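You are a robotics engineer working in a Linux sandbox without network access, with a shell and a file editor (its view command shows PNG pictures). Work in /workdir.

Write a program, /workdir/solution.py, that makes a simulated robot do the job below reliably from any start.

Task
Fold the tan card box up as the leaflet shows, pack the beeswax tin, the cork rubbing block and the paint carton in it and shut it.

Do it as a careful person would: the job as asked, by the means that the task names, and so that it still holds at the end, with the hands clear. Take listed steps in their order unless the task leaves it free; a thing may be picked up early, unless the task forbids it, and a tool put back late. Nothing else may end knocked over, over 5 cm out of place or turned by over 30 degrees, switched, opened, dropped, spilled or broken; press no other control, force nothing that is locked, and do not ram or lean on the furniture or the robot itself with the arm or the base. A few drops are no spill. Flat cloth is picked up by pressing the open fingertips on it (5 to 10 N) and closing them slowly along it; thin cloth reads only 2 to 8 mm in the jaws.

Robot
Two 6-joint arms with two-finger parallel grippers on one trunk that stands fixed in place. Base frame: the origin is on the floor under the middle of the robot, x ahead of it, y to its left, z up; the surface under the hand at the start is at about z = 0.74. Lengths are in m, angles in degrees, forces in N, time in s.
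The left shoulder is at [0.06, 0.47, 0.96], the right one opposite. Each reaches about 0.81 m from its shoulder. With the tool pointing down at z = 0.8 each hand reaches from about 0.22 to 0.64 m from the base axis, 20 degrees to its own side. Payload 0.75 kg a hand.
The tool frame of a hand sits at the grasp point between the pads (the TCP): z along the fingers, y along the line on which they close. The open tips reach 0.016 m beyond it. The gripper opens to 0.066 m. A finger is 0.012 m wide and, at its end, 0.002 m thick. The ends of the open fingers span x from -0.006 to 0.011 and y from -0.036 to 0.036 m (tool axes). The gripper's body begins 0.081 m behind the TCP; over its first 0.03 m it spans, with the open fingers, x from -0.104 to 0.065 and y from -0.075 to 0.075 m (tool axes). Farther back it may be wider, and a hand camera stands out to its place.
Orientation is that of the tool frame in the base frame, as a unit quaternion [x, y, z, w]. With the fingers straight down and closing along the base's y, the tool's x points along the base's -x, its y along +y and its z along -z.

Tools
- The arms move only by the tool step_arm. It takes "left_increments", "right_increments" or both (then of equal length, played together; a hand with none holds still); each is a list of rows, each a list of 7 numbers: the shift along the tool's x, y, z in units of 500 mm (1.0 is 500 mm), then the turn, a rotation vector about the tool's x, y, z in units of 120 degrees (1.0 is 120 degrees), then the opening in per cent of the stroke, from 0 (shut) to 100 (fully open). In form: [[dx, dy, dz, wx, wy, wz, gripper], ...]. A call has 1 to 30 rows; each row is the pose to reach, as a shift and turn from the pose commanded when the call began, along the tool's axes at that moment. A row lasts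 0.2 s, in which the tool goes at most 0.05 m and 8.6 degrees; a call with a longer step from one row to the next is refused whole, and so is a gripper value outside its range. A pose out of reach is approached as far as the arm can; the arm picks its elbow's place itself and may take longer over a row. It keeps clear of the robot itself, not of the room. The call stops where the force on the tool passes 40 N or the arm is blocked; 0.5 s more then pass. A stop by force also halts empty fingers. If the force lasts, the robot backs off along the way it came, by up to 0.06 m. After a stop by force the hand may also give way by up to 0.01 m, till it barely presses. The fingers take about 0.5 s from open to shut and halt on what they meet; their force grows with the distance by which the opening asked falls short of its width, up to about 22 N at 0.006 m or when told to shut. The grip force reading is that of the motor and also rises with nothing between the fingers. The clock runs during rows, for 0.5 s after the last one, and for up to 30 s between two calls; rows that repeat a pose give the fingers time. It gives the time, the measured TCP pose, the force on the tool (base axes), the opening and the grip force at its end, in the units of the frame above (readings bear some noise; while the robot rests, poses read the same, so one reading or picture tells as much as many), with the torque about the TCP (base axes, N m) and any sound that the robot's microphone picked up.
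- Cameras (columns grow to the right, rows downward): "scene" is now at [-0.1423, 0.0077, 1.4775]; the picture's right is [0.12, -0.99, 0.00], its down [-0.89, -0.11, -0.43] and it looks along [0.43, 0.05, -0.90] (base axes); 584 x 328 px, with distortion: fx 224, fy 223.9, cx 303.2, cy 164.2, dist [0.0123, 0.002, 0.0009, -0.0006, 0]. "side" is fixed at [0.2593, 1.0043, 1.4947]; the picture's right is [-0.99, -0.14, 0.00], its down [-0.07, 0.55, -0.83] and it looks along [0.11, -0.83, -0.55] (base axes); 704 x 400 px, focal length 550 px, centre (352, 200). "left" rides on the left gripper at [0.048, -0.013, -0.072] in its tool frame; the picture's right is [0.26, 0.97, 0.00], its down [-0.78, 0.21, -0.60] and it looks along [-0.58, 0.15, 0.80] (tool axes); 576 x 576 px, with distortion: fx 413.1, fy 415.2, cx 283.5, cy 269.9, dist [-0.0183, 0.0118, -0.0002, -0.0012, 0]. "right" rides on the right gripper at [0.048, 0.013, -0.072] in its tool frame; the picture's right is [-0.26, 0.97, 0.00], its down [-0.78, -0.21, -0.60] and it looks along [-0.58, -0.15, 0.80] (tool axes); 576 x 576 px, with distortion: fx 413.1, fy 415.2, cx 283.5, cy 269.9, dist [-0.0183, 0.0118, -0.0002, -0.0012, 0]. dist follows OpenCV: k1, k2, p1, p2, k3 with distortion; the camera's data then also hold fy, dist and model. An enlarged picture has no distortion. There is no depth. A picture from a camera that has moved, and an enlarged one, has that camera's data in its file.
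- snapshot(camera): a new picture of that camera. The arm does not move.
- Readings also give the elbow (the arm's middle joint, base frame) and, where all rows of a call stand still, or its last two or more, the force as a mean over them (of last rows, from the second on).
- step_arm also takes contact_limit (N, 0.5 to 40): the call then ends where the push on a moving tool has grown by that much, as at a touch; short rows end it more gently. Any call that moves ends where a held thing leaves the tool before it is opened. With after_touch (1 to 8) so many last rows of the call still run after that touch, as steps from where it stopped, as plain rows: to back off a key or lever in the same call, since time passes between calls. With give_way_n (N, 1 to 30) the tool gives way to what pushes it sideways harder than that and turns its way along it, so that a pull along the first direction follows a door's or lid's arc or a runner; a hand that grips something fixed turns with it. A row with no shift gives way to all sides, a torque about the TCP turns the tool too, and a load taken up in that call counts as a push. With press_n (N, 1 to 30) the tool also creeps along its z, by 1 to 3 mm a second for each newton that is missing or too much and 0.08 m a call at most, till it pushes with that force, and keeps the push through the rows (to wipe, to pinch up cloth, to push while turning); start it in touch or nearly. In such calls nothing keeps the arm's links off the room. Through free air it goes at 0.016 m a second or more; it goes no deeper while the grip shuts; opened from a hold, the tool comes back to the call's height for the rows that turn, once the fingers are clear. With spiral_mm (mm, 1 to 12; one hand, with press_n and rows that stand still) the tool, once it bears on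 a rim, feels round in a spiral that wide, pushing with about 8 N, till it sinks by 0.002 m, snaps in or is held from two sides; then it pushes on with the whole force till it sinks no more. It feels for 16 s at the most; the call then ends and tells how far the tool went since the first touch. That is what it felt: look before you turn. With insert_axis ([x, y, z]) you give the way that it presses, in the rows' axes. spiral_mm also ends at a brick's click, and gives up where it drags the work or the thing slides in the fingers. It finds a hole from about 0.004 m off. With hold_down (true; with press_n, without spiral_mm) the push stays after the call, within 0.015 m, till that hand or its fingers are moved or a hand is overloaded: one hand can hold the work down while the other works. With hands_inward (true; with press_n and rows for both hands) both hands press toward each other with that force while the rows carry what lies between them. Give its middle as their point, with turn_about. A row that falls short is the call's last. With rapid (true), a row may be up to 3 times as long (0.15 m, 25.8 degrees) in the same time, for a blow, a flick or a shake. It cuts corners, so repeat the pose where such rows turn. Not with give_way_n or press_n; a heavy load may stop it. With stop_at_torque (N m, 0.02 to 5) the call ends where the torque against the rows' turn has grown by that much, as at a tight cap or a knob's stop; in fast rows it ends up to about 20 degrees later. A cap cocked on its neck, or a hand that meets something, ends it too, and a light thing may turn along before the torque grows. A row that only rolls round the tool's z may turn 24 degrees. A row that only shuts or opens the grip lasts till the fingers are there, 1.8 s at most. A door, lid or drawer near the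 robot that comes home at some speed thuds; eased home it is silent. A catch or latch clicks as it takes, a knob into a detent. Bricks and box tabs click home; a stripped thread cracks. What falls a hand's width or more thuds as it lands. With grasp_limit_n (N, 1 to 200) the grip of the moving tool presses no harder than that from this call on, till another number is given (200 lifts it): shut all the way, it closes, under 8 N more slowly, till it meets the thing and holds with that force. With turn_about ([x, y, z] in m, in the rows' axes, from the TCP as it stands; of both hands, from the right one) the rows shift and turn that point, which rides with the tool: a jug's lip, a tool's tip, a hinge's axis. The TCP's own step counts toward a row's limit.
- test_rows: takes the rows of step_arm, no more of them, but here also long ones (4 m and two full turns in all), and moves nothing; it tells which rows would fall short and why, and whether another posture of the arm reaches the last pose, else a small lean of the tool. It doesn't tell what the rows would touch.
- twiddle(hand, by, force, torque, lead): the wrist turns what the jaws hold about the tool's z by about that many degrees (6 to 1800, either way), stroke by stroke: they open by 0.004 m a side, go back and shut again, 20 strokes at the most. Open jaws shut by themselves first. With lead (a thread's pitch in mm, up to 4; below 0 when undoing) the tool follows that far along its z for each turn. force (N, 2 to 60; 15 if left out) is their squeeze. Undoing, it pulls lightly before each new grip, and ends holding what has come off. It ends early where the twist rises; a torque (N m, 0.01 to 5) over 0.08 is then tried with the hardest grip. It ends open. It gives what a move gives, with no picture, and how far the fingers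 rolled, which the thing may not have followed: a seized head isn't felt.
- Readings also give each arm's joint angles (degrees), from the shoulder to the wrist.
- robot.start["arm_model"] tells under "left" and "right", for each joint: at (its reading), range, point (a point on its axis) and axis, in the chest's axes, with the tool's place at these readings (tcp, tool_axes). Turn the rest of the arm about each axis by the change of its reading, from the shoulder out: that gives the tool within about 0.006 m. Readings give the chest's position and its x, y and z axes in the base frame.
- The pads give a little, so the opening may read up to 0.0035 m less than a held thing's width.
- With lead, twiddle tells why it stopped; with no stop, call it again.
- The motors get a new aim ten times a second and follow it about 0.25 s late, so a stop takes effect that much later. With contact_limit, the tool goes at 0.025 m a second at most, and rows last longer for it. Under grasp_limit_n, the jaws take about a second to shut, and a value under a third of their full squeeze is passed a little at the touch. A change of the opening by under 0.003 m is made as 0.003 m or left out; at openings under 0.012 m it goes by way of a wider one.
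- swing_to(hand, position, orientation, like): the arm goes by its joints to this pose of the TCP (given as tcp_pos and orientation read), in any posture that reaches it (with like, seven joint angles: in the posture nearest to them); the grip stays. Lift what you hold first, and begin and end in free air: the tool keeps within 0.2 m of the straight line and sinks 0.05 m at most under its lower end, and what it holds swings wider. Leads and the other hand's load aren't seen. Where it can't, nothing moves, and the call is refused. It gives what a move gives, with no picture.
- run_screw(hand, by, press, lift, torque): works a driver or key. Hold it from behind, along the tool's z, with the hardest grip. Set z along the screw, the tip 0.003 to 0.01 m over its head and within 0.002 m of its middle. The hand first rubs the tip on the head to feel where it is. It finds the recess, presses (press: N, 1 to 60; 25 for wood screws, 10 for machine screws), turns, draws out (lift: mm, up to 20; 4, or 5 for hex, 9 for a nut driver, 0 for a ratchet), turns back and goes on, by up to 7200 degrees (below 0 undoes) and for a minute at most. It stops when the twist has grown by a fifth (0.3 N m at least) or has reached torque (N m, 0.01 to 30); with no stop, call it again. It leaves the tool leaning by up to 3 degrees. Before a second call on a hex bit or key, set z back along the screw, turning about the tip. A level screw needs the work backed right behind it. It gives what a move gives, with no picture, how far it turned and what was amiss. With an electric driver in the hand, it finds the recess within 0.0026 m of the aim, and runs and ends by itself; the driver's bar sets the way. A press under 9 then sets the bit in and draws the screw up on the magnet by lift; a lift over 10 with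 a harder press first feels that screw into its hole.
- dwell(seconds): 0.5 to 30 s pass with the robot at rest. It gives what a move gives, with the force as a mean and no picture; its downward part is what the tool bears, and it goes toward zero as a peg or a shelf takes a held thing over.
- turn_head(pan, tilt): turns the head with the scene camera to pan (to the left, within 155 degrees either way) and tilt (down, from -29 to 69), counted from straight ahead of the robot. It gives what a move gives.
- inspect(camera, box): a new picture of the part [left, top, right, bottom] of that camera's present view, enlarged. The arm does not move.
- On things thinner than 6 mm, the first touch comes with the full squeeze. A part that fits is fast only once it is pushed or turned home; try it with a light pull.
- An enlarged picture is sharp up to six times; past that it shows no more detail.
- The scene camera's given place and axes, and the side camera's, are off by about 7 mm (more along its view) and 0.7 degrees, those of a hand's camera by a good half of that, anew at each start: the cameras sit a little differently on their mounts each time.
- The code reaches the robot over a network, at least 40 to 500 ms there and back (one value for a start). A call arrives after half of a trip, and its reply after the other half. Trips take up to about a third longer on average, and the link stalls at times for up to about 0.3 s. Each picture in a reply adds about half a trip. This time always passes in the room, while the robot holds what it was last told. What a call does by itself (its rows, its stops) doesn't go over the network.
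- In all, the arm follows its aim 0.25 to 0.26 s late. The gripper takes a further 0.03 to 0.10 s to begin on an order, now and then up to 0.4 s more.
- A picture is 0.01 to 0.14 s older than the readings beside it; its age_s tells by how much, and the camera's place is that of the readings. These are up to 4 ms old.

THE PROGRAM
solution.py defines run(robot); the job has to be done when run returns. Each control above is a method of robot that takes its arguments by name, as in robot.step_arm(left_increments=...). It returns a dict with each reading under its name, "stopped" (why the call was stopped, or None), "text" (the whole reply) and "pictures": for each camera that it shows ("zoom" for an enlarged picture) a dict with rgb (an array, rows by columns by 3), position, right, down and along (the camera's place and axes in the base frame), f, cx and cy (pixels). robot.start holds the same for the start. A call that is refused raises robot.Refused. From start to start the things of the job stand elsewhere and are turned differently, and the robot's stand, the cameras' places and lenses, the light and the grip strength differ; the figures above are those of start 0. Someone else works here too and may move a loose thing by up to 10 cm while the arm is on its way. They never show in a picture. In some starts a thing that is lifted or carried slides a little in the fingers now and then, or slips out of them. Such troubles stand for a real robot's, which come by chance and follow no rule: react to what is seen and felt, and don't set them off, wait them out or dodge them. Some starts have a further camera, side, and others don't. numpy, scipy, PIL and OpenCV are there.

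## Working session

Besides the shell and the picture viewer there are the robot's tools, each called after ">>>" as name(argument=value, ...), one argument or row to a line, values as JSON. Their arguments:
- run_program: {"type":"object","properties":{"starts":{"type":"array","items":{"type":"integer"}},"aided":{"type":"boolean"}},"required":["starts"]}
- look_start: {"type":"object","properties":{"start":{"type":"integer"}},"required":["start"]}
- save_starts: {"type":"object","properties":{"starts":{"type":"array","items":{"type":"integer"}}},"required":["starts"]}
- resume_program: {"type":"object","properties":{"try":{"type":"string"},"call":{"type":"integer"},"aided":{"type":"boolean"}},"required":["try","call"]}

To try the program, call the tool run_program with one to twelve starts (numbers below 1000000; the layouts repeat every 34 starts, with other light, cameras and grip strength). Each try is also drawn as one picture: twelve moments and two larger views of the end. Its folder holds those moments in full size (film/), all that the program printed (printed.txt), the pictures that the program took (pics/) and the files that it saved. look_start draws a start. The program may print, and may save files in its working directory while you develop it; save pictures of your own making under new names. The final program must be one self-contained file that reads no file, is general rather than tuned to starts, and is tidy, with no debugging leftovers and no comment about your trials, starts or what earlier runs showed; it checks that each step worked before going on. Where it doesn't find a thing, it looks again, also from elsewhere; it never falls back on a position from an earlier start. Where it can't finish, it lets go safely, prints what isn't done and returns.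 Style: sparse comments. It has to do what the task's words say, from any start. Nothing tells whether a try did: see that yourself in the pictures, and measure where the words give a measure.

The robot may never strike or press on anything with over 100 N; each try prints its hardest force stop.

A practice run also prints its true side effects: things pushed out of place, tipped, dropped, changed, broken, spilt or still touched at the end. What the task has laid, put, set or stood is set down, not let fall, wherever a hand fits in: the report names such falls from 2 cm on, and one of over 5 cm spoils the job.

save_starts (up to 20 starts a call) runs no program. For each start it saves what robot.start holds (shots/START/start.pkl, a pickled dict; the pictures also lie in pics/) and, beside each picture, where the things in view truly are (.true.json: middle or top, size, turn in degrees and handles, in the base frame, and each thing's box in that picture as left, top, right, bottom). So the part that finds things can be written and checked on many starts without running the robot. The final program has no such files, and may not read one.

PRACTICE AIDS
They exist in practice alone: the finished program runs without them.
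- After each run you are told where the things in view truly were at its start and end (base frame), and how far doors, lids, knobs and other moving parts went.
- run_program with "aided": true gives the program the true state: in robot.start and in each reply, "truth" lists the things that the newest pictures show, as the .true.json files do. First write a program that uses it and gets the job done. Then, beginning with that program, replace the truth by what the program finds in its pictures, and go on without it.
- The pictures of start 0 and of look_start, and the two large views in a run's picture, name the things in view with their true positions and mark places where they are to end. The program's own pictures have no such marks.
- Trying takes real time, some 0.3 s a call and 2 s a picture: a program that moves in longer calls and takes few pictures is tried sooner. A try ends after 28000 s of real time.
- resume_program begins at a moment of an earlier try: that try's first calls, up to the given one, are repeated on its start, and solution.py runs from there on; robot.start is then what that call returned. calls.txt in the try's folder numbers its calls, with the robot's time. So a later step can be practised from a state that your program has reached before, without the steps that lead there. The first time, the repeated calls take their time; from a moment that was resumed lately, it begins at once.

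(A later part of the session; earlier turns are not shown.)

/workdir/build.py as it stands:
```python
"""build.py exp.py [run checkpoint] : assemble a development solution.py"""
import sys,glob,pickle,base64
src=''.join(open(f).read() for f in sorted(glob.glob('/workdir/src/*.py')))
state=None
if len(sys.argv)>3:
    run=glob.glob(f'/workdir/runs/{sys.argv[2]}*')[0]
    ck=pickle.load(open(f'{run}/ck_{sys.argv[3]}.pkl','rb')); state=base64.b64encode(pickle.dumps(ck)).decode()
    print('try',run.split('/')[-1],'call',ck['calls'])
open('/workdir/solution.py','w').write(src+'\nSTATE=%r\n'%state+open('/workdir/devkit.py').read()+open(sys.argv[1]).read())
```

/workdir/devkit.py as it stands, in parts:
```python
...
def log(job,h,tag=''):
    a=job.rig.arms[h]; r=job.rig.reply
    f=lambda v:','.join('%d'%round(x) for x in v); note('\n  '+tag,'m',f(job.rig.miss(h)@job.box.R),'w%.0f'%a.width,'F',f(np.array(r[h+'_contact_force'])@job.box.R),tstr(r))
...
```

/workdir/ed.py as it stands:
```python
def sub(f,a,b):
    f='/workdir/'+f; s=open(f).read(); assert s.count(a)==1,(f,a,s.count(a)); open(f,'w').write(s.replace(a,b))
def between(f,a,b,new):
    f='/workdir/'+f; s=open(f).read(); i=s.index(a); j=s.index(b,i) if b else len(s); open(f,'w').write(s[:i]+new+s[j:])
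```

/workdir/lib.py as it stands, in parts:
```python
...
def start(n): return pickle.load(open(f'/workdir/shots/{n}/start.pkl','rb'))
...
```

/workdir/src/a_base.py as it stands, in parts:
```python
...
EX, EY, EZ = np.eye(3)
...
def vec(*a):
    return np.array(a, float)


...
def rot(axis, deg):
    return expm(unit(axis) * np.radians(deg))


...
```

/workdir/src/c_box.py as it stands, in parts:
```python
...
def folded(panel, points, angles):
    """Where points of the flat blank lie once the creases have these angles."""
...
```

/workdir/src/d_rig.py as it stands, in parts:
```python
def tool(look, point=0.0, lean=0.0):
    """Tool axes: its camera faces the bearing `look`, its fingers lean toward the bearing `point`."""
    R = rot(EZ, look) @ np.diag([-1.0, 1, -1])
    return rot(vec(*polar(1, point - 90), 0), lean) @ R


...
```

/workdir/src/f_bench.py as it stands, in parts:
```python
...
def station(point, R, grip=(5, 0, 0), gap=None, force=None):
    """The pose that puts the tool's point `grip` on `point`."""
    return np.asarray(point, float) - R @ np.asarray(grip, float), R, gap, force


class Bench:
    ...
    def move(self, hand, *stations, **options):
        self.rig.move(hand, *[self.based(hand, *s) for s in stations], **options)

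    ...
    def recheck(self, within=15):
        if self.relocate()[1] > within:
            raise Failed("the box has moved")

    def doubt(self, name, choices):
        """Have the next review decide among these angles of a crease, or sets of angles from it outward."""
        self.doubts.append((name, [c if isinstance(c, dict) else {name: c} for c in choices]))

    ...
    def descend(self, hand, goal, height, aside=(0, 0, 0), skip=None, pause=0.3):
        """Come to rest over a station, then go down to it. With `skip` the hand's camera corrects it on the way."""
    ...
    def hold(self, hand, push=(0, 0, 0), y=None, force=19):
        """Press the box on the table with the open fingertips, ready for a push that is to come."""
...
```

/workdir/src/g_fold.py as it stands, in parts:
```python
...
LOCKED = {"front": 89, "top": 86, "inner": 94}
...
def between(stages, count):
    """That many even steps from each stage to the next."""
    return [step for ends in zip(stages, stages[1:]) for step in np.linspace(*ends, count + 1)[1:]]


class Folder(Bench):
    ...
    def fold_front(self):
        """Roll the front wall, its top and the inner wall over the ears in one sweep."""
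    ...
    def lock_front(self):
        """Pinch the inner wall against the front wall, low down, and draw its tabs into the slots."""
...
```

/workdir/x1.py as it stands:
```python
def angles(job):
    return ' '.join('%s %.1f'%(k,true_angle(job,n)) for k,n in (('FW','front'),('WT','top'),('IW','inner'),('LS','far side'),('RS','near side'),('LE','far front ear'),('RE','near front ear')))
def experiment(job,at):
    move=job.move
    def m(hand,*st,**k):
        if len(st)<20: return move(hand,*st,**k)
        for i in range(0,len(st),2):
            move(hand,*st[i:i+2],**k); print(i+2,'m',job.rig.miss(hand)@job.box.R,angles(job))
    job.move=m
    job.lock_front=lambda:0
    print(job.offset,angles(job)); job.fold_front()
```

>>> resume_program(
  try="076_start13",
  call=287,
  aided=true,
)

```text
start 13: the program ran to its end; ended at 620 s after 27 calls; force stops 0; side effects: kit is still touched; kit roll is still touched; picture: runs/084_start13/film.png
truly, at the start (base frame, m): tan card box middle [0.312, 0.097, 0.741], turned -172.0 degrees; beeswax tin middle [0.608, 0.234, 0.75], turned 35.0 degrees; tan card box inside top [0.312, 0.095, 0.743], turned -172.0 degrees; cork rubbing block middle [0.536, 0.008, 0.75], turned -74.0 degrees; paint carton middle [0.453, 0.323, 0.75], turned -46.0 degrees; tan card box back wall middle [0.327, -0.013, 0.741], turned to -0.0 degrees (shut 90.0, open 0.0); tan card box left back ear middle [0.442, 0.003, 0.741], turned to 0.0 degrees (shut 90.0, open 0.0); tapered walnut key middle [0.532, 0.461, 0.757], turned -90.0 degrees; tan card box lid middle [0.341, -0.118, 0.741], turned to 0.0 degrees (shut 90.0, open 0.0); tan card box left lid wing middle [0.447, -0.107, 0.741], turned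 to 0.0 degrees (shut 90.0, open 0.0); tan card box left front ear middle [0.411, 0.224, 0.741], turned to -0.0 degrees (shut 90.0, open 0.0); tan card box right back ear middle [0.212, -0.029, 0.741], turned to 0.0 degrees (shut 90.0, open 0.0); tapered walnut key middle [0.532, 0.503, 0.757], turned -90.0 degrees; tan card box left side middle [0.427, 0.113, 0.741], turned to 0.0 degrees (shut 90.0, open 0.0); tan card box right lid wing middle [0.237, -0.136, 0.741], turned to 0.0 degrees (shut 90.0, open 0.0); tan card box right side middle [0.197, 0.081, 0.741], turned to 0.0 degrees (shut 90.0, open 0.0)
truly, at the end (base frame, m): tan card box middle [0.385, 0.048, 0.741], turned -179.0 degrees; beeswax tin middle [0.608, 0.234, 0.75], turned 35.0 degrees; tan card box inside top [0.385, 0.047, 0.743], turned -179.0 degrees; cork rubbing block middle [0.593, 0.016, 0.75], turned -76.0 degrees; paint carton middle [0.487, 0.323, 0.75], turned -44.0 degrees; tan card box front wall middle [0.384, 0.139, 0.766], turned to 79.7 degrees (shut 90.0, open 0.0); tan card box wall top middle [0.384, 0.144, 0.793], turned to 4.4 degrees (shut 90.0, open 0.0); tan card box inner wall middle [0.384, 0.128, 0.815], turned to 47.5 degrees (shut 90.0, open 0.0); tan card box left front ear middle [0.448, 0.133, 0.768], turned to 88.4 degrees (shut 90.0, open 0.0); tan card box back wall middle [0.386, -0.063, 0.741], turned to 0.1 degrees (shut 90.0, open 0.0); tan card box right front ear middle [0.32, 0.132, 0.768], turned to 88.3 degrees (shut 90.0, open 0.0); tan card box left side middle [0.478, 0.05, 0.766], turned to 86.3 degrees (shut 90.0, open 0.0); tan card box right side middle [0.292, 0.047, 0.766], turned to 85.9 degrees (shut 90.0, open 0.0); tan card box left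 back ear middle [0.487, -0.06, 0.765], turned to -15.5 degrees (shut 90.0, open 0.0); tan card box right back ear middle [0.286, -0.063, 0.765], turned to -15.0 degrees (shut 90.0, open 0.0); tan card box lid middle [0.388, -0.169, 0.742], turned to -0.1 degrees (shut 90.0, open 0.0)
truly, parts that move: tan card box back wall turns from 90 (shut) to 0 (open) degrees: -0 at the start, -0.3 to 0.3 on the way, 0.1 at the end; tan card box left back ear turns from 90 (shut) to 0 (open) degrees: 0 at the start, -32.9 to 0.2 on the way, -15.5 at the end; tan card box lid turns from 90 (shut) to 0 (open) degrees: 0 at the start, -0.4 to 0.2 on the way, -0.1 at the end; tan card box left lid wing turns from 90 (shut) to 0 (open) degrees: 0 at the start, 0 to 0.3 on the way, 0.3 at the end; tan card box left front ear turns from 90 (shut) to 0 (open) degrees: -0 at the start, -33 to 144.9 on the way, 88.4 at the end; tan card box right back ear turns from 90 (shut) to 0 (open) degrees: 0 at the start, -32.3 to 0.1 on the way, -15 at the end; tan card box left side turns from 90 (shut) to 0 (open) degrees: 0 at the start, 0 to 147.9 on the way, 86.3 at the end; tan card box right lid wing turns from 90 (shut) to 0 (open) degrees: 0 at the start, 0 to 0.3 on the way, 0.3 at the end
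(swing left [-0.7 -1.2 -0.9]) (swing right [-2.3  0.4 -3. ]) {'left': array([-4. , -3. , -0.1]), 'right': array([0., 0., 0.])} FW 0.0 WT 2.2 IW 16.9 LS 87.9 RS 88.1 LE 84.6 RE 84.0
2 m [-2.8 -1.1  0.4] FW 5.1 WT 8.7 IW 27.6 LS 87.9 RS 88.1 LE 84.5 RE 84.0
4 m [-0.2 -1.9  1.9] FW 17.5 WT 13.4 IW 34.0 LS 87.9 RS 88.1 LE 84.5 RE 84.0
6 m [ 1.2 -0.5  2.1] FW 33.8 WT 14.2 IW 34.9 LS 87.9 RS 88.1 LE 84.5 RE 84.0
8 m [ 1.2 -1.7  4. ] FW 51.3 WT 12.8 IW 33.2 LS 87.4 RS 87.1 LE 85.2 RE 85.0
10 m [ 2.4 -1.4  3.8] FW 59.4 WT 15.3 IW 40.6 LS 87.0 RS 86.7 LE 86.1 RE 85.9
12 m [ 2.  -2.5  4. ] FW 71.8 WT 15.8 IW 44.2 LS 86.7 RS 86.3 LE 87.5 RE 87.4
14 m [ 1.9 -2.5  2.8] FW 73.5 WT 16.7 IW 55.5 LS 86.7 RS 86.3 LE 87.7 RE 87.6
16 m [ 1.8 -0.5  1.9] FW 75.0 WT 16.7 IW 67.5 LS 86.6 RS 86.3 LE 87.9 RE 87.8
18 m [ 1.6  1.3 -0.3] FW 76.1 WT 16.9 IW 82.9 LS 86.6 RS 86.3 LE 88.0 RE 87.9
20 m [ 0.5  2.  -1.1] FW 78.0 WT 16.9 IW 94.0 LS 86.6 RS 86.3 LE 88.2 RE 88.1
22 m [-1.8  6.2 -5.7] FW 62.1 WT 4.0 IW 47.8 LS 86.6 RS 86.3 LE 86.2 RE 86.1
24 m [-1.8  7.4 -5.8] FW 62.3 WT 4.0 IW 47.6 LS 86.6 RS 86.2 LE 86.2 RE 86.0
26 m [-1.6  7.9 -5.7] FW 68.9 WT 4.1 IW 47.6 LS 86.4 RS 86.0 LE 87.0 RE 86.9
28 m [-0.9  8.4 -5. ] FW 73.5 WT 4.3 IW 47.5 LS 86.3 RS 85.9 LE 87.6 RE 87.5
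30 m [-0.2  7.6 -3.5] FW 79.7 WT 4.4 IW 47.5 LS 86.3 RS 85.9 LE 88.3 RE 88.3

  inner m 0,8,-4 w28 F -8,12,4 box=385,48,1 LS=86 RS=86 LFE=88 RFE=88 LBE=-16 RBE=-15 FW=80 WT=4 IW=48 
DONE
clock 620 real 47 cpu 1
```

```bash
cd /workdir && python3 - <<'E'
from ed import *
between('src/g_fold.py','    def fold_front(self):','    def lock_front','''    def fold_front(self):
        """Roll the front wall, its top and the inner wall over the ears in one sweep.
        The top only folds before the inner wall does if the finger pushes close to their creases."""
        def rolled(front, top, inner, along, lean, gap, force, off=0):
            angles, way = {"front": front, "top": top, "inner": inner}, front + top + inner
            if way < 115 - lean:
                corner = folded("inner", (0, 188.7, -off), angles)
                point = corner - min(12, max(corner[2] - 2, 0)) * (rot(EX, 25 - lean) @ EZ) + off * EY
            else:
                point = folded("inner", (0, 142.4 + along, -off), angles)
            push = rot(EX, way) @ (EZ - EY * (way < 50)) * force
            tip = 5 * EX - (gap / 2 + np.interp(way, (150, 200), (1.5, 0))) * EY
            return station(point, rot(EX, -lean) @ tool(0), tip, gap, push)

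        _, top, inner = start = vec(*[self.angles[name] for name in LOCKED])
        sprung_back = [*product(range(0, 57, 4), (3, 12), (6, 14, 22)), *product((42, 51), range(10, 60, 7), range(15, 80, 6))]
        self.doubt("front", [LOCKED] + [dict(zip(LOCKED, a)) for a in sprung_back])
        if start.sum() < 125:
            halfway, top, inner = np.maximum(start, (44, 12, 16))
            stages = [(*start, 32, 42, 0, 2.5), (halfway, top, inner, 32, 42, 10, 2.5), (66, top, inner, 18, 38, 50, 2.5),
                      (90, top, inner, 12, 34, 56, 4), (90, 55, inner, 12, 28, 56, 7), (90, 97, inner, 13, 14, 50, 7),
                      (90, 97, inner + 14, 30, 8, 42, 4)]
        self.hold("right", -5 * EY)
        self.recheck()
        self.descend("left", rolled(*stages[0][:6], 0, 5), 40, 10 * EY)
        self.move("left", *[rolled(*s) for s in between(stages + [(90, 97, 58, 38, -8, 27, 3)], 6)])
        log(self, "left", 'inner')
        self.angles.update(LOCKED)
        self.lock_front()

''')
E
sed -i 's/    job.lock_front=lambda:0/    pass/; s/job.fold_front()/job.fold_front(); job.review(); job.seat_front(); job.review()/; s/range(0,len(st),2)/range(0,len(st),3)/; s/st\[i:i+2\]/st[i:i+3]/; s/print(i+2/print(i+3/' x1.py; python3 build.py x1.py 076_start13 287
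```

```text
try 076_start13 call 287
```

>>> resume_program(
  try="076_start13",
  call=287,
  aided=true,
)

```text
start 13: the program ran to its end; ended at 656 s after 42 calls; force stops 0; side effects: none; picture: runs/085_start13/film.png
truly, at the start (base frame, m): tan card box middle [0.312, 0.097, 0.741], turned -172.0 degrees; beeswax tin middle [0.608, 0.234, 0.75], turned 35.0 degrees; tan card box inside top [0.312, 0.095, 0.743], turned -172.0 degrees; cork rubbing block middle [0.536, 0.008, 0.75], turned -74.0 degrees; paint carton middle [0.453, 0.323, 0.75], turned -46.0 degrees; tan card box back wall middle [0.327, -0.013, 0.741], turned to -0.0 degrees (shut 90.0, open 0.0); tan card box left back ear middle [0.442, 0.003, 0.741], turned to 0.0 degrees (shut 90.0, open 0.0); tapered walnut key middle [0.532, 0.461, 0.757], turned -90.0 degrees; tan card box lid middle [0.341, -0.118, 0.741], turned to 0.0 degrees (shut 90.0, open 0.0); tan card box left lid wing middle [0.447, -0.107, 0.741], turned to 0.0 degrees (shut 90.0, open 0.0); tan card box left front ear middle [0.411, 0.224, 0.741], turned to -0.0 degrees (shut 90.0, open 0.0); tan card box right back ear middle [0.212, -0.029, 0.741], turned to 0.0 degrees (shut 90.0, open 0.0); tapered walnut key middle [0.532, 0.503, 0.757], turned -90.0 degrees; tan card box left side middle [0.427, 0.113, 0.741], turned to 0.0 degrees (shut 90.0, open 0.0); tan card box right lid wing middle [0.237, -0.136, 0.741], turned to 0.0 degrees (shut 90.0, open 0.0); tan card box right side middle [0.197, 0.081, 0.741], turned to 0.0 degrees (shut 90.0, open 0.0)
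truly, at the end (base frame, m): tan card box middle [0.385, 0.049, 0.742], turned -180.0 degrees; beeswax tin middle [0.608, 0.234, 0.75], turned 35.0 degrees; tan card box inside top [0.385, 0.047, 0.743], turned -180.0 degrees; cork rubbing block middle [0.593, 0.016, 0.75], turned -76.0 degrees; paint carton middle [0.487, 0.323, 0.75], turned -44.0 degrees; tan card box lid flap middle [0.387, -0.27, 0.742], turned to 0.5 degrees (shut 90.0, open 0.0); tapered walnut key middle [0.532, 0.461, 0.757], turned -90.0 degrees; tapered walnut key middle [0.532, 0.503, 0.757], turned -90.0 degrees; tapered walnut key middle [0.532, 0.545, 0.757], turned -90.0 degrees; tan card box wall top middle [0.384, 0.133, 0.791], turned to 82.2 degrees (shut 90.0, open 0.0); tan card box right lid wing middle [0.28, -0.172, 0.742], turned to 0.3 degrees (shut 90.0, open 0.0); pin rest middle [0.532, 0.545, 0.747], turned -90.0 degrees; tan card box lid middle [0.386, -0.168, 0.741], turned to 0.1 degrees (shut 90.0, open 0.0); tan card box right front ear middle [0.321, 0.132, 0.767], turned to 89.6 degrees (shut 90.0, open 0.0); tan card box front wall middle [0.384, 0.136, 0.766], turned to 89.5 degrees (shut 90.0, open 0.0); tan card box inner wall middle [0.384, 0.129, 0.767], turned to 96.9 degrees (shut 90.0, open 0.0)
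truly, parts that move: tan card box back wall turns from 90 (shut) to 0 (open) degrees: -0 at the start, -0.3 to 0.3 on the way, -0.2 at the end; tan card box left back ear turns from 90 (shut) to 0 (open) degrees: 0 at the start, -15.5 to 0 on the way, -15.5 at the end; tan card box lid turns from 90 (shut) to 0 (open) degrees: 0 at the start, -0.2 to 0.1 on the way, 0.1 at the end; tan card box left lid wing turns from 90 (shut) to 0 (open) degrees: 0 at the start, 0 to 0.3 on the way, 0.3 at the end; tan card box left front ear turns from 90 (shut) to 0 (open) degrees: -0 at the start, -0 to 91.8 on the way, 89.6 at the end; tan card box right back ear turns from 90 (shut) to 0 (open) degrees: 0 at the start, -15 to 0 on the way, -14.9 at the end; tan card box left side turns from 90 (shut) to 0 (open) degrees: 0 at the start, 0 to 90 on the way, 88.9 at the end; tan card box right lid wing turns from 90 (shut) to 0 (open) degrees: 0 at the start, 0 to 0.3 on the way, 0.3 at the end
(swing left [-0.7 -1.2 -0.9]) (swing right [-2.3  0.4 -3. ]) {'left': array([-4. , -3. , -0.1]), 'right': array([0., 0., 0.])} FW 0.0 WT 2.2 IW 16.9 LS 87.9 RS 88.1 LE 84.6 RE 84.0
3 m [-1.5 -1.7  0.5] FW 11.6 WT 11.5 IW 31.6 LS 87.9 RS 88.1 LE 84.5 RE 84.0
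6 m [ 0.4 -1.   3. ] FW 33.2 WT 14.7 IW 36.2 LS 87.9 RS 88.1 LE 84.5 RE 84.0
9 m [ 2.1 -1.4  2.5] FW 47.8 WT 12.7 IW 34.3 LS 87.6 RS 87.3 LE 84.9 RE 84.6
12 m [ 1.9 -1.   1.2] FW 62.5 WT 9.9 IW 28.1 LS 86.9 RS 86.5 LE 86.4 RE 86.2
15 m [ 0.5 -2.3  1.5] FW 76.1 WT 8.8 IW 26.1 LS 86.6 RS 86.3 LE 88.0 RE 87.9
18 m [ 1.1 -3.2  2.3] FW 88.6 WT 8.5 IW 25.6 LS 86.6 RS 86.3 LE 89.5 RE 89.4
21 m [ 1.  -1.9  2.7] FW 90.5 WT 14.3 IW 32.1 LS 86.6 RS 86.3 LE 90.1 RE 90.1
24 m [ 1.1 -1.3  3.9] FW 90.6 WT 27.8 IW 37.0 LS 86.6 RS 86.2 LE 90.2 RE 90.7
27 m [ 0.6 -1.5  3.7] FW 90.6 WT 52.0 IW 37.1 LS 86.7 RS 86.3 LE 91.8 RE 92.3
30 m [0.8 1.8 2.8] FW 86.6 WT 83.4 IW 36.1 LS 88.3 RS 88.3 LE 89.3 RE 89.3
33 m [0.5 1.6 1.4] FW 87.7 WT 94.2 IW 35.2 LS 89.5 RS 89.5 LE 89.7 RE 89.7
36 m [0.2 0.7 1.3] FW 88.0 WT 96.7 IW 37.1 LS 90.0 RS 90.0 LE 89.8 RE 89.8
39 m [ 0.4 -0.4  2.3] FW 88.4 WT 97.4 IW 46.8 LS 90.0 RS 90.0 LE 89.5 RE 89.5
42 m [ 0.3 -0.7  2.5] FW 88.7 WT 97.6 IW 58.8 LS 90.0 RS 90.0 LE 89.5 RE 89.5

  inner m 0,-1,2 w27 F -8,6,6 box=385,49,1 LS=90 RS=90 LFE=90 RFE=90 LBE=-16 RBE=-15 FW=89 WT=98 IW=59 
  shut g33 m 1,-2,3 w9 F 4,-8,9 box=385,49,0 LS=89 RS=89 FW=90 WT=68 IW=112 [heard click, click] 
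  open m 0,0,-1 w30 F -7,8,3 WT=79 IW=100 
  = (379,47,0.3) front 89(90) top 86(79) inner 94(100)  
  pressed m -1,0,1 w50 F 7,-7,26 box=385,48,0 WT=82 IW=97 
  = (379,47,0.4) box=385,49,0 
DONE
clock 656 real 94 cpu 3
```

```bash
cd /workdir && python3 - <<'E'
from ed import *
sub('src/g_fold.py','''                      (90, 97, inner + 14, 30, 8, 42, 4)]
''','''                      (90, 97, inner + 14, 30, 8, 42, 4)]
        else:
            # Half rolled already: the finger's pad pushes the front wall up by its ridge.
            stages = [(40, top, 30, -4, 42, 60, 0), (90, top, 30, -2, 30, 60, 3), (90, top + 10, inner, 6, 30, 60, 6),
                      (90, 97, inner - 20, 7, 10, 45, 10)]
''')
E
python3 build.py x1.py 064_start0 383
```

```text
try 064_start0 call 383
```

>>> resume_program(
  try="064_start0",
  call=383,
  aided=true,
)

```text
start 0: the program ran to its end; ended at 872 s after 45 calls; force stops 0; side effects: none; picture: runs/086_start0/film.png
truly, at the start (base frame, m): tan card box middle [0.313, -0.031, 0.741], turned -178.0 degrees; beeswax tin middle [0.497, 0.124, 0.75], turned 24.0 degrees; tan card box inside top [0.313, -0.032, 0.743], turned -178.0 degrees; cork rubbing block middle [0.568, -0.062, 0.75], turned -152.0 degrees; paint carton middle [0.464, 0.262, 0.75], turned -45.0 degrees; tan card box back wall middle [0.317, -0.142, 0.741], turned to -0.0 degrees (shut 90.0, open 0.0); tan card box left back ear middle [0.433, -0.137, 0.741], turned to 0.0 degrees (shut 90.0, open 0.0); tan card box lid middle [0.321, -0.248, 0.741], turned to 0.0 degrees (shut 90.0, open 0.0); tan card box left side middle [0.429, -0.026, 0.741], turned to 0.0 degrees (shut 90.0, open 0.0); tan card box right back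 ear middle [0.201, -0.146, 0.741], turned to 0.0 degrees (shut 90.0, open 0.0); tan card box left lid wing middle [0.427, -0.247, 0.741], turned to 0.0 degrees (shut 90.0, open 0.0); tan card box right side middle [0.197, -0.035, 0.741], turned to 0.0 degrees (shut 90.0, open 0.0); tan card box right lid wing middle [0.215, -0.255, 0.741], turned to 0.0 degrees (shut 90.0, open 0.0); tan card box front wall middle [0.308, 0.08, 0.741], turned to -0.0 degrees (shut 90.0, open 0.0); tan card box left front ear middle [0.424, 0.086, 0.741], turned to -0.0 degrees (shut 90.0, open 0.0); tan card box lid flap middle [0.325, -0.349, 0.741], turned to 0.0 degrees (shut 90.0, open 0.0)
truly, at the end (base frame, m): tan card box middle [0.379, 0.039, 0.742], turned 177.0 degrees; beeswax tin middle [0.576, 0.187, 0.75], turned 33.0 degrees; tan card box inside top [0.378, 0.038, 0.743], turned 177.0 degrees; cork rubbing block middle [0.589, -0.057, 0.75], turned -155.0 degrees; paint carton middle [0.479, 0.291, 0.75], turned -41.0 degrees; tan card box lid flap middle [0.361, -0.279, 0.742], turned to 0.0 degrees (shut 90.0, open 0.0); tapered walnut key middle [0.532, 0.411, 0.757], turned -90.0 degrees; tapered walnut key middle [0.532, 0.453, 0.757], turned -90.0 degrees; tapered walnut key middle [0.532, 0.495, 0.757], turned -90.0 degrees; tan card box lid middle [0.367, -0.178, 0.741], turned to 0.2 degrees (shut 90.0, open 0.0); pin rest middle [0.532, 0.495, 0.747], turned -90.0 degrees; tan card box right lid wing middle [0.261, -0.175, 0.742], turned to 0.1 degrees (shut 90.0, open 0.0); walnut treadle bar middle [0.532, 0.537, 0.756], turned -90.0 degrees; tan card box wall top middle [0.383, 0.123, 0.791], turned to 82.9 degrees (shut 90.0, open 0.0); tan card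 box right front ear middle [0.321, 0.126, 0.767], turned to 89.6 degrees (shut 90.0, open 0.0); brass pivot pin middle [0.529, 0.579, 0.756], turned -90.0 degrees
truly, parts that move: tan card box back wall turns from 90 (shut) to 0 (open) degrees: -0 at the start, -0.2 to 0.2 on the way, -0.2 at the end; tan card box left back ear turns from 90 (shut) to 0 (open) degrees: 0 at the start, -18 to 0.3 on the way, -5.8 at the end; tan card box lid turns from 90 (shut) to 0 (open) degrees: 0 at the start, -0.3 to 0.2 on the way, 0.2 at the end; tan card box left side turns from 90 (shut) to 0 (open) degrees: 0 at the start, 0 to 142.6 on the way, 88.9 at the end; tan card box right back ear turns from 90 (shut) to 0 (open) degrees: 0 at the start, -5.6 to 0.3 on the way, -0.5 at the end; tan card box left lid wing turns from 90 (shut) to 0 (open) degrees: 0 at the start, 0 to 0.1 on the way, 0 at the end; tan card box right side turns from 90 (shut) to 0 (open) degrees: 0 at the start, 0 to 137.3 on the way, 88.9 at the end; tan card box right lid wing turns from 90 (shut) to 0 (open) degrees: 0 at the start, 0 to 0.1 on the way, 0.1 at the end
(swing left [-2.  -0.8 -4.4]) (swing right [-2.9 -3.2 -2.2]) {'left': array([ 2.3, -2.3,  0.7]), 'right': array([0., 0., 0.])} FW -0.0 WT 3.3 IW 9.7 LS 85.1 RS 81.7 LE 85.6 RE 85.6
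3 m [-0.1  0.3  1.8] FW 10.2 WT 14.4 IW 23.6 LS 85.1 RS 81.7 LE 85.6 RE 85.6
6 m [ 0.2 -2.1  3.1] FW 34.4 WT 18.5 IW 30.8 LS 85.1 RS 81.7 LE 85.6 RE 85.6
9 m [ 2.9 -1.5  2.7] FW 46.9 WT 18.3 IW 29.1 LS 85.1 RS 81.7 LE 85.6 RE 85.6
12 m [ 1.8 -1.8  0.5] FW 63.9 WT 13.5 IW 21.9 LS 85.1 RS 81.7 LE 85.7 RE 85.6
15 m [-0.7 -2.   0.5] FW 77.0 WT 12.2 IW 20.0 LS 84.6 RS 81.4 LE 87.6 RE 86.9
18 m [ 0.4 -4.   2.3] FW 89.6 WT 11.9 IW 19.8 LS 84.6 RS 81.3 LE 89.6 RE 90.0
21 m [ 0.6 -2.6  2.7] FW 91.2 WT 18.0 IW 25.3 LS 84.4 RS 81.2 LE 100.1 RE 95.8
24 m [ 0.8 -2.4  3.5] FW 91.6 WT 30.5 IW 30.5 LS 84.1 RS 81.2 LE 105.7 RE 99.3
27 m [ 0.7 -1.8  5. ] FW 91.4 WT 47.0 IW 30.5 LS 84.0 RS 81.4 LE 102.1 RE 97.7
30 m [ 0.8 -1.7  6. ] FW 89.9 WT 65.6 IW 31.0 LS 85.4 RS 85.4 LE 96.0 RE 96.5
33 m [1.2 2.4 1.5] FW 90.3 WT 94.1 IW 28.3 LS 89.9 RS 89.9 LE 93.0 RE 93.0
36 m [1.4 1.8 2.3] FW 89.8 WT 97.2 IW 29.1 LS 90.3 RS 90.2 LE 91.8 RE 91.8
39 m [ 0.8 -0.6  2.2] FW 89.8 WT 97.9 IW 40.7 LS 90.3 RS 90.2 LE 90.8 RE 90.8
42 m [ 1.3 -1.3  1.7] FW 89.7 WT 97.8 IW 55.9 LS 90.2 RS 90.2 LE 89.8 RE 89.7

  inner m 1,-1,2 w27 F -6,6,7 box=380,39,-3 LS=90 RS=90 LFE=90 RFE=90 LBE=-6 FW=90 WT=98 IW=56 
  shut g22 m 0,-1,2 w10 F 5,-7,-6 box=379,40,-3 LS=88 RS=88 WT=70 IW=110 [heard click, click] 
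  open m -1,0,-1 w30 F -1,2,3 LS=89 RS=89 WT=79 IW=100 
  = (380,39,-3.2) front 89(90) top 86(79) inner 94(100) box=379,39,-3 
  pressed m -1,0,0 w49 F 6,-5,27 WT=83 IW=96 
  = (379,39,-3.1)  
DONE
clock 872 real 109 cpu 3
```

```bash
cd /workdir && python3 - <<'E'
from ed import *
sub('src/g_fold.py','''        sprung_back = [*product(range(0, 57, 4), (3, 12), (6, 14, 22)), *product((42, 51), range(10, 60, 7), range(15, 80, 6))]
        self.doubt("front", [LOCKED] + [dict(zip(LOCKED, a)) for a in sprung_back])
''','''        sprung_back = [*product((42, 51), range(4, 60, 7), (55, 65, 75))]
        if inner < 40:
            sprung_back += product(range(0, 57, 4), (3, 12, 30, 50), (6, 14, 22))
        self.doubt("front", [LOCKED] + [dict(zip(LOCKED, a)) for a in sprung_back])
''')
sub('src/g_fold.py','''        if start.sum() < 125:
            halfway''','''        if start.sum() < 100:
            halfway''')
sub('src/g_fold.py','''        self.angles.update(LOCKED)
        self.lock_front()
''','''        self.angles.update(LOCKED)
        self.doubts = [(name, [c for c in choices if c["inner"] > 50]) for name, choices in self.doubts]
        self.lock_front()
''')
sub('src/g_fold.py','''(90, 97, inner - 20, 7, 10, 45, 10)]''','''(90, 97, min(inner, 45), 7, 10, 45, 10)]''')
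sub('src/g_fold.py','''[(40, top, 30, -4, 42, 60, 0), (90, top, 30, -2, 30, 60, 3), (90, top + 10, inner, 6, 30, 60, 6),''','''[(start[0] - 12, top, 0, -6, 42, 60, 0), (90, top, 0, -2, 30, 60, 3), (90, top + 10, inner, 6, 30, 60, 6),''')
sub('src/g_fold.py','''            if way < 115 - lean:
                corner''','''            if way < 115 - lean and along > 0:
                corner''')
E
sed -i 's/    print(job.offset/    job.angles["inner"]=65; print(job.offset/' x1.py; python3 build.py x1.py 076_start13 309
```

```text
try 076_start13 call 309
```

>>> resume_program(
  try="076_start13",
  call=309,
  aided=true,
)

```text
start 13: the program ran to its end; ended at 643 s after 10 calls; force stops 1, the hardest at 40 N; side effects: kit is still touched; picture: runs/087_start13/film.png
truly, at the start (base frame, m): tan card box middle [0.312, 0.097, 0.741], turned -172.0 degrees; beeswax tin middle [0.608, 0.234, 0.75], turned 35.0 degrees; tan card box inside top [0.312, 0.095, 0.743], turned -172.0 degrees; cork rubbing block middle [0.536, 0.008, 0.75], turned -74.0 degrees; paint carton middle [0.453, 0.323, 0.75], turned -46.0 degrees; tan card box back wall middle [0.327, -0.013, 0.741], turned to -0.0 degrees (shut 90.0, open 0.0); tan card box left back ear middle [0.442, 0.003, 0.741], turned to 0.0 degrees (shut 90.0, open 0.0); tapered walnut key middle [0.532, 0.461, 0.757], turned -90.0 degrees; tan card box lid middle [0.341, -0.118, 0.741], turned to 0.0 degrees (shut 90.0, open 0.0); tan card box left lid wing middle [0.447, -0.107, 0.741], turned to 0.0 degrees (shut 90.0, open 0.0); tan card box left front ear middle [0.411, 0.224, 0.741], turned to -0.0 degrees (shut 90.0, open 0.0); tan card box right back ear middle [0.212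, -0.029, 0.741], turned to 0.0 degrees (shut 90.0, open 0.0); tapered walnut key middle [0.532, 0.503, 0.757], turned -90.0 degrees; tan card box left side middle [0.427, 0.113, 0.741], turned to 0.0 degrees (shut 90.0, open 0.0); tan card box right lid wing middle [0.237, -0.136, 0.741], turned to 0.0 degrees (shut 90.0, open 0.0); tan card box right side middle [0.197, 0.081, 0.741], turned to 0.0 degrees (shut 90.0, open 0.0)
truly, at the end (base frame, m): tan card box middle [0.383, 0.052, 0.741], turned -179.0 degrees; beeswax tin middle [0.608, 0.234, 0.75], turned 35.0 degrees; tan card box inside top [0.383, 0.05, 0.743], turned -179.0 degrees; cork rubbing block middle [0.593, 0.016, 0.75], turned -76.0 degrees; paint carton middle [0.487, 0.323, 0.75], turned -44.0 degrees; tan card box wall top middle [0.381, 0.169, 0.784], turned to 30.3 degrees (shut 90.0, open 0.0); tan card box back wall middle [0.384, -0.06, 0.742], turned to 0.1 degrees (shut 90.0, open 0.0); tan card box front wall middle [0.381, 0.153, 0.761], turned to 52.0 degrees (shut 90.0, open 0.0); tan card box inner wall middle [0.381, 0.147, 0.797], turned to 74.0 degrees (shut 90.0, open 0.0); tan card box left front ear middle [0.444, 0.138, 0.767], turned to 86.1 degrees (shut 90.0, open 0.0); tan card box left side middle [0.475, 0.053, 0.766], turned to 88.2 degrees (shut 90.0, open 0.0); tan card box right side middle [0.29, 0.05, 0.766], turned to 88.2 degrees (shut 90.0, open 0.0); tan card box right front ear middle [0.318, 0.136, 0.767], turned to 85.9 degrees (shut 90.0, open 0.0); tan card box left back ear middle [0.484, -0.057, 0.766], turned to -15.5 degrees (shut 90.0, open 0.0); tan card box right back ear middle [0.285, -0.06, 0.766], turned to -14.9 degrees (shut 90.0,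 open 0.0); tan card box lid middle [0.386, -0.166, 0.742], turned to -0.1 degrees (shut 90.0, open 0.0)
truly, parts that move: tan card box back wall turns from 90 (shut) to 0 (open) degrees: -0 at the start, -0 to 1.3 on the way, 0.1 at the end; tan card box left back ear turns from 90 (shut) to 0 (open) degrees: 0 at the start, -15.5 to 0 on the way, -15.5 at the end; tan card box lid turns from 90 (shut) to 0 (open) degrees: 0 at the start, -0.3 to 0 on the way, -0.1 at the end; tan card box left lid wing turns from 90 (shut) to 0 (open) degrees: 0 at the start, 0 to 0.3 on the way, 0.3 at the end; tan card box left front ear turns from 90 (shut) to 0 (open) degrees: -0 at the start, -0 to 90 on the way, 86.1 at the end; tan card box right back ear turns from 90 (shut) to 0 (open) degrees: 0 at the start, -15 to 0 on the way, -14.9 at the end; tan card box left side turns from 90 (shut) to 0 (open) degrees: 0 at the start, 0 to 88.2 on the way, 88.2 at the end; tan card box right lid wing turns from 90 (shut) to 0 (open) degrees: 0 at the start, 0 to 0.3 on the way, 0.3 at the end
(swing left [-1.1  0.7 -3.1]) (swing right [-1.9  0.2 -2.7]) {'left': array([-4. , -3. , -0.1]), 'right': array([0., 0., 0.])} FW 52.0 WT 30.3 IW 74.1 LS 88.2 RS 88.2 LE 86.1 RE 85.9

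FAILED stopped in row 2 (left hand): the force on the tool passed its limit at 40 N (the readings ['experiment:1794', 'fold_front:1172', 'descend:949'] box=383,51,1 LS=88 RS=88 LFE=86 RFE=86 LBE=-16 RBE=-15 FW=52 WT=30 IW=74
clock 642 real 20 cpu 0
```

```bash
cd /workdir && python3 - <<'E'
from ed import *
between('src/g_fold.py','''            # Half rolled already''','''        self.hold("right", -5 * EY)''','''            # Half rolled already: the finger pushes the front wall up, then rides over its ridge.
            stages = [(start[0] - 12, top, 0, -8, 42, 10, 0), (70, top, 0, -6, 38, 30, 2), (90, top, 0, -2, 34, 50, 4),
                      (90, top + 10, 30, 3, 30, 56, 8), (90, 97, 30, 8, 14, 50, 12)]
''')
E
python3 build.py x1.py 076_start13 309
```

```text
try 076_start13 call 309
```

>>> resume_program(
  try="076_start13",
  call=309,
  aided=true,
)

```text
start 13: the program ran to its end; ended at 656 s after 21 calls; force stops 1, the hardest at 40 N; side effects: kit is still touched; kit inner is still touched; picture: runs/088_start13/film.png
truly, at the start (base frame, m): tan card box middle [0.312, 0.097, 0.741], turned -172.0 degrees; beeswax tin middle [0.608, 0.234, 0.75], turned 35.0 degrees; tan card box inside top [0.312, 0.095, 0.743], turned -172.0 degrees; cork rubbing block middle [0.536, 0.008, 0.75], turned -74.0 degrees; paint carton middle [0.453, 0.323, 0.75], turned -46.0 degrees; tan card box back wall middle [0.327, -0.013, 0.741], turned to -0.0 degrees (shut 90.0, open 0.0); tan card box left back ear middle [0.442, 0.003, 0.741], turned to 0.0 degrees (shut 90.0, open 0.0); tapered walnut key middle [0.532, 0.461, 0.757], turned -90.0 degrees; tan card box lid middle [0.341, -0.118, 0.741], turned to 0.0 degrees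 (shut 90.0, open 0.0); tan card box left lid wing middle [0.447, -0.107, 0.741], turned to 0.0 degrees (shut 90.0, open 0.0); tan card box left front ear middle [0.411, 0.224, 0.741], turned to -0.0 degrees (shut 90.0, open 0.0); tan card box right back ear middle [0.212, -0.029, 0.741], turned to 0.0 degrees (shut 90.0, open 0.0); tapered walnut key middle [0.532, 0.503, 0.757], turned -90.0 degrees; tan card box left side middle [0.427, 0.113, 0.741], turned to 0.0 degrees (shut 90.0, open 0.0); tan card box right lid wing middle [0.237, -0.136, 0.741], turned to 0.0 degrees (shut 90.0, open 0.0); tan card box right side middle [0.197, 0.081, 0.741], turned to 0.0 degrees (shut 90.0, open 0.0)
truly, at the end (base frame, m): tan card box middle [0.383, 0.052, 0.741], turned -179.0 degrees; beeswax tin middle [0.608, 0.234, 0.75], turned 35.0 degrees; tan card box inside top [0.383, 0.05, 0.743], turned -179.0 degrees; cork rubbing block middle [0.593, 0.016, 0.75], turned -76.0 degrees; paint carton middle [0.487, 0.323, 0.75], turned -44.0 degrees; tan card box wall top middle [0.381, 0.16, 0.789], turned to 33.5 degrees (shut 90.0, open 0.0); tan card box inner wall middle [0.382, 0.135, 0.79], turned to 87.7 degrees (shut 90.0, open 0.0); tan card box front wall middle [0.381, 0.149, 0.764], turned to 63.6 degrees (shut 90.0, open 0.0); tan card box back wall middle [0.384, -0.06, 0.742], turned to 0.1 degrees (shut 90.0, open 0.0); tan card box left front ear middle [0.446, 0.124, 0.765], turned to 114.2 degrees (shut 90.0, open 0.0); tan card box right front ear middle [0.318, 0.122, 0.765], turned to 114.0 degrees (shut 90.0, open 0.0); tan card box left side middle [0.473, 0.053, 0.766], turned to 92.1 degrees (shut 90.0, open 0.0); tan card box right side middle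 [0.292, 0.051, 0.766], turned to 92.1 degrees (shut 90.0, open 0.0); tan card box left back ear middle [0.482, -0.057, 0.766], turned to -15.5 degrees (shut 90.0, open 0.0); tan card box right back ear middle [0.286, -0.059, 0.766], turned to -14.9 degrees (shut 90.0, open 0.0); tan card box lid middle [0.385, -0.166, 0.742], turned to -0.1 degrees (shut 90.0, open 0.0)
truly, parts that move: tan card box back wall turns from 90 (shut) to 0 (open) degrees: -0 at the start, -0 to 0.1 on the way, 0.1 at the end; tan card box left back ear turns from 90 (shut) to 0 (open) degrees: 0 at the start, -15.5 to 0 on the way, -15.5 at the end; tan card box lid turns from 90 (shut) to 0 (open) degrees: 0 at the start, -0.1 to 0 on the way, -0.1 at the end; tan card box left lid wing turns from 90 (shut) to 0 (open) degrees: 0 at the start, 0 to 0 on the way, 0 at the end; tan card box left front ear turns from 90 (shut) to 0 (open) degrees: -0 at the start, -0 to 114.3 on the way, 114.2 at the end; tan card box right back ear turns from 90 (shut) to 0 (open) degrees: 0 at the start, -14.9 to 0 on the way, -14.9 at the end; tan card box left side turns from 90 (shut) to 0 (open) degrees: 0 at the start, 0 to 92.1 on the way, 92.1 at the end; tan card box right lid wing turns from 90 (shut) to 0 (open) degrees: 0 at the start, 0 to 0.3 on the way, 0.3 at the end
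(swing left [-1.1  0.7 -3.1]) (swing right [-1.9  0.2 -2.7]) {'left': array([-4. , -3. , -0.1]), 'right': array([0., 0., 0.])} FW 52.0 WT 30.3 IW 74.1 LS 88.2 RS 88.2 LE 86.1 RE 85.9
3 m [ 1.6 -1.8  1.6] FW 55.1 WT 30.3 IW 74.0 LS 88.0 RS 87.9 LE 86.2 RE 86.1
6 m [ 1.8 -2.2  2.4] FW 69.8 WT 30.3 IW 74.0 LS 87.6 RS 87.4 LE 87.6 RE 87.5
9 m [ 1.  -2.4  2.7] FW 79.5 WT 30.3 IW 74.0 LS 87.6 RS 87.4 LE 88.6 RE 88.5
12 m [-0.3 -4.1  3.3] FW 59.0 WT 31.5 IW 76.5 LS 87.5 RS 87.3 LE 86.4 RE 86.2
15 m [-0.6 -3.4 -0.1] FW 58.0 WT 31.9 IW 80.1 LS 87.5 RS 87.3 LE 86.2 RE 86.1
18 m [-3.5 -0.9 -3.7] FW 56.4 WT 33.2 IW 84.7 LS 87.5 RS 87.4 LE 86.1 RE 86.2
21 m [-3.7  3.7 -2.3] FW 57.7 WT 34.0 IW 87.8 LS 90.0 RS 90.0 LE 87.8 RE 87.8
24 m [-3.4  6.3  5.1] FW 57.7 WT 34.0 IW 87.8 LS 90.1 RS 90.1 LE 87.8 RE 87.8

FAILED stopped in row 3 (left hand): the force on the tool passed its limit at 40 N (the readings ['experiment:1794', 'fold_front:1173', 'm:1791'] box=383,52,1 LS=92 RS=92 LFE=114 RFE=114 LBE=-16 RBE=-15 FW=64 WT=34 IW=88
clock 656 real 44 cpu 0
```

```bash
cd /workdir && python3 - <<'E'
from ed import *
between('src/g_fold.py','    def fold_front(self):','    def lock_front','''    def fold_front(self):
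        """Roll the front wall, its top and the inner wall over the ears in one sweep.
        The top only folds before the inner wall does if the finger pushes close to their creases."""
        def rolled(front, top, inner, along, lean, gap, force, off=0):
            angles, way = {"front": front, "top": top, "inner": inner}, front + top + inner
            if way < 115 - lean:
                corner = folded("inner", (0, 188.7, -off), angles)
                point = corner - min(12, max(corner[2] - 2, 0)) * (rot(EX, 25 - lean) @ EZ) + off * EY
            else:
                point = folded("inner", (0, 142.4 + along, -off), angles)
            push = rot(EX, way) @ (EZ - EY * (way < 50)) * force
            tip = 5 * EX - (gap / 2 + np.interp(way, (150, 200), (1.5, 0))) * EY
            return station(point, rot(EX, -lean) @ tool(0), tip, gap, push)

        def propped(front, height, gap, force):
            point = folded("front", (0, 86.6 + height, 0), {"front": front})
            return station(point, rot(EX, -42) @ tool(0), (5, gap / 2, 0), gap, -2 * EY - force * EZ)

        front, top, inner = [self.angles[name] for name in LOCKED]
        if front + top + inner < 100:
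            bent, way = (max(top, 12), max(inner, 16)), rolled
            stages = [(front, top, inner, 32, 42, 0, 2.5), (max(front, 44), *bent, 32, 42, 10, 2.5), (66, *bent, 18, 38, 50, 2.5),
                      (90, *bent, 12, 34, 56, 4), (90, 55, 16, 12, 28, 56, 7), (90, 97, 16, 13, 14, 50, 7)]
            first = rolled(*stages[0][:6], 0, 5)
        else:
            # Half rolled already: the outer finger props the front wall while the inner one presses by the ridge.
            stages, way = [(front - 14, 44, 60, 0), (90, 42, 60, 0), (90, 43, 18, 0), (90, 34, 18, 14)], propped
            first = propped(*stages[0])
        tuck = (90, 97, 16, 13, 14 if way is rolled else 36, 50 if way is rolled else 24, 7), (90, 97, 30, 30, 8, 42, 4), (90, 97, 58, 38, -8, 27, 3)
        sprung_back = [dict(zip(LOCKED, a)) for a in product((42, 51), range(4, 60, 7), (55, 65, 75))]
        early = [dict(zip(LOCKED, a)) for a in product(range(0, 57, 4), (3, 12, 30, 50), (6, 14, 22))]
        self.doubt("front", sprung_back + early * (inner < 40))
        self.hold("right", -5 * EY)
        self.recheck()
        self.descend("left", first, 40, 10 * EY)
        self.move("left", *[way(*s) for s in between(stages, 6)], *[rolled(*s) for s in between(tuck, 6)])
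        log(self, "left", 'inner')
        self.angles.update(LOCKED)
        self.doubts = [("front", [LOCKED] + sprung_back)]
        self.lock_front()

''')
E
python3 build.py x1.py 076_start13 309
```

```text
try 076_start13 call 309
```

>>> resume_program(
  try="076_start13",
  call=309,
  aided=true,
)

```text
start 13: the program ran to its end; ended at 691 s after 39 calls; force stops 0; side effects: none; picture: runs/089_start13/film.png
truly, at the start (base frame, m): tan card box middle [0.312, 0.097, 0.741], turned -172.0 degrees; beeswax tin middle [0.608, 0.234, 0.75], turned 35.0 degrees; tan card box inside top [0.312, 0.095, 0.743], turned -172.0 degrees; cork rubbing block middle [0.536, 0.008, 0.75], turned -74.0 degrees; paint carton middle [0.453, 0.323, 0.75], turned -46.0 degrees; tan card box back wall middle [0.327, -0.013, 0.741], turned to -0.0 degrees (shut 90.0, open 0.0); tan card box left back ear middle [0.442, 0.003, 0.741], turned to 0.0 degrees (shut 90.0, open 0.0); tapered walnut key middle [0.532, 0.461, 0.757], turned -90.0 degrees; tan card box lid middle [0.341, -0.118, 0.741], turned to 0.0 degrees (shut 90.0, open 0.0); tan card box left lid wing middle [0.447, -0.107, 0.741], turned to 0.0 degrees (shut 90.0, open 0.0); tan card box left front ear middle [0.411, 0.224, 0.741], turned to -0.0 degrees (shut 90.0, open 0.0); tan card box right back ear middle [0.212, -0.029, 0.741], turned to 0.0 degrees (shut 90.0, open 0.0); tapered walnut key middle [0.532, 0.503, 0.757], turned -90.0 degrees; tan card box left side middle [0.427, 0.113, 0.741], turned to 0.0 degrees (shut 90.0, open 0.0); tan card box right lid wing middle [0.237, -0.136, 0.741], turned to 0.0 degrees (shut 90.0, open 0.0); tan card box right side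 middle [0.197, 0.081, 0.741], turned to 0.0 degrees (shut 90.0, open 0.0)
truly, at the end (base frame, m): tan card box middle [0.381, 0.055, 0.742], turned -179.0 degrees; beeswax tin middle [0.608, 0.234, 0.75], turned 35.0 degrees; tan card box inside top [0.381, 0.053, 0.743], turned -179.0 degrees; cork rubbing block middle [0.593, 0.016, 0.75], turned -76.0 degrees; paint carton middle [0.487, 0.323, 0.75], turned -44.0 degrees; tan card box lid flap middle [0.385, -0.264, 0.742], turned to 0.5 degrees (shut 90.0, open 0.0); tapered walnut key middle [0.532, 0.461, 0.757], turned -90.0 degrees; tan card box wall top middle [0.379, 0.174, 0.782], turned to 32.6 degrees (shut 90.0, open 0.0); tapered walnut key middle [0.532, 0.503, 0.757], turned -90.0 degrees; tan card box inner wall middle [0.38, 0.153, 0.795], turned to 74.1 degrees (shut 90.0, open 0.0); tapered walnut key middle [0.532, 0.545, 0.757], turned -90.0 degrees; tan card box front wall middle [0.38, 0.158, 0.76], turned to 49.0 degrees (shut 90.0, open 0.0); tan card box right front ear middle [0.317, 0.14, 0.767], turned to 85.6 degrees (shut 90.0, open 0.0); tan card box right lid wing middle [0.278, -0.167, 0.742], turned to 0.3 degrees (shut 90.0, open 0.0); pin rest middle [0.532, 0.545, 0.747], turned -90.0 degrees; tan card box lid middle [0.384, -0.162, 0.741], turned to 0.0 degrees (shut 90.0, open 0.0)
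truly, parts that move: tan card box back wall turns from 90 (shut) to 0 (open) degrees: -0 at the start, -0.8 to 0.4 on the way, -0 at the end; tan card box left back ear turns from 90 (shut) to 0 (open) degrees: 0 at the start, -15.5 to 0 on the way, -15.5 at the end; tan card box lid turns from 90 (shut) to 0 (open) degrees: 0 at the start, -0.3 to 0 on the way, 0 at the end; tan card box left lid wing turns from 90 (shut) to 0 (open) degrees: 0 at the start, 0 to 0 on the way, 0 at the end; tan card box left front ear turns from 90 (shut) to 0 (open) degrees: -0 at the start, -0 to 90 on the way, 86.1 at the end; tan card box right back ear turns from 90 (shut) to 0 (open) degrees: 0 at the start, -14.9 to 0 on the way, -14.9 at the end; tan card box left side turns from 90 (shut) to 0 (open) degrees: 0 at the start, 0 to 90 on the way, 88.4 at the end; tan card box right lid wing turns from 90 (shut) to 0 (open) degrees: 0 at the start, 0 to 0.3 on the way, 0.3 at the end
(swing left [-1.1  0.7 -3.1]) (swing right [-1.9  0.2 -2.7]) {'left': array([-4. , -3. , -0.1]), 'right': array([0., 0., 0.])} FW 52.0 WT 30.3 IW 74.1 LS 88.2 RS 88.2 LE 86.1 RE 85.9
3 m [ 0.5 -2.   2.2] FW 64.0 WT 30.3 IW 74.0 LS 87.8 RS 87.6 LE 87.0 RE 87.0
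6 m [ 1.  -0.6  1.7] FW 87.2 WT 30.3 IW 74.0 LS 87.6 RS 87.5 LE 89.3 RE 89.3
9 m [ 0.6 -0.2 -0.1] FW 86.6 WT 30.3 IW 74.0 LS 87.5 RS 87.4 LE 89.3 RE 89.3
12 m [ 0.1 -0.5  0.4] FW 87.3 WT 30.3 IW 73.9 LS 87.4 RS 87.3 LE 89.3 RE 89.3
15 m [-0.2  0.6 -1.9] FW 85.0 WT 34.7 IW 98.4 LS 87.4 RS 87.3 LE 89.1 RE 89.1
18 m [-0.3 -0.7  0.7] FW 87.3 WT 26.3 IW 115.1 LS 88.0 RS 88.0 LE 89.3 RE 89.3
21 m [-1.2  2.  -0.4] FW 82.6 WT 36.1 IW 97.3 LS 89.4 RS 89.4 LE 89.1 RE 89.1
24 m [-1.   1.   1.5] FW 82.8 WT 35.5 IW 98.3 LS 89.4 RS 89.4 LE 89.1 RE 89.1
27 m [-0.6  2.5 -0.6] FW 87.3 WT 41.3 IW 108.2 LS 89.3 RS 89.3 LE 89.4 RE 89.4
30 m [-0.5  1.7  0.6] FW 88.9 WT 44.1 IW 115.1 LS 89.3 RS 89.3 LE 89.5 RE 89.5

  inner m 0,2,1 w27 F -7,8,4 box=383,53,1 LS=89 RS=89 LFE=90 RFE=90 LBE=-16 RBE=-15 FW=89 WT=44 IW=115 
  shut g33 m -1,-1,0 w9 F 5,-7,0 FW=91 WT=57 IW=122 
  open m 0,-2,0 w30 F -7,7,3 FW=89 WT=49 IW=114 
  = (377,52,0.8) front 51(52) top 32(33) inner 75(74) box=382,53,1 RFE=86 FW=52 WT=33 IW=74 
  pressed m -1,0,0 w50 F 6,-7,23 box=382,53,1 TILT1 LS=90 RS=90 LFE=87 RFE=87 FW=49 WT=35 IW=88 BW=-1 
  = (375,54,0.8) box=381,55,1 RFE=86 WT=33 IW=74 
DONE
clock 691 real 99 cpu 1
```

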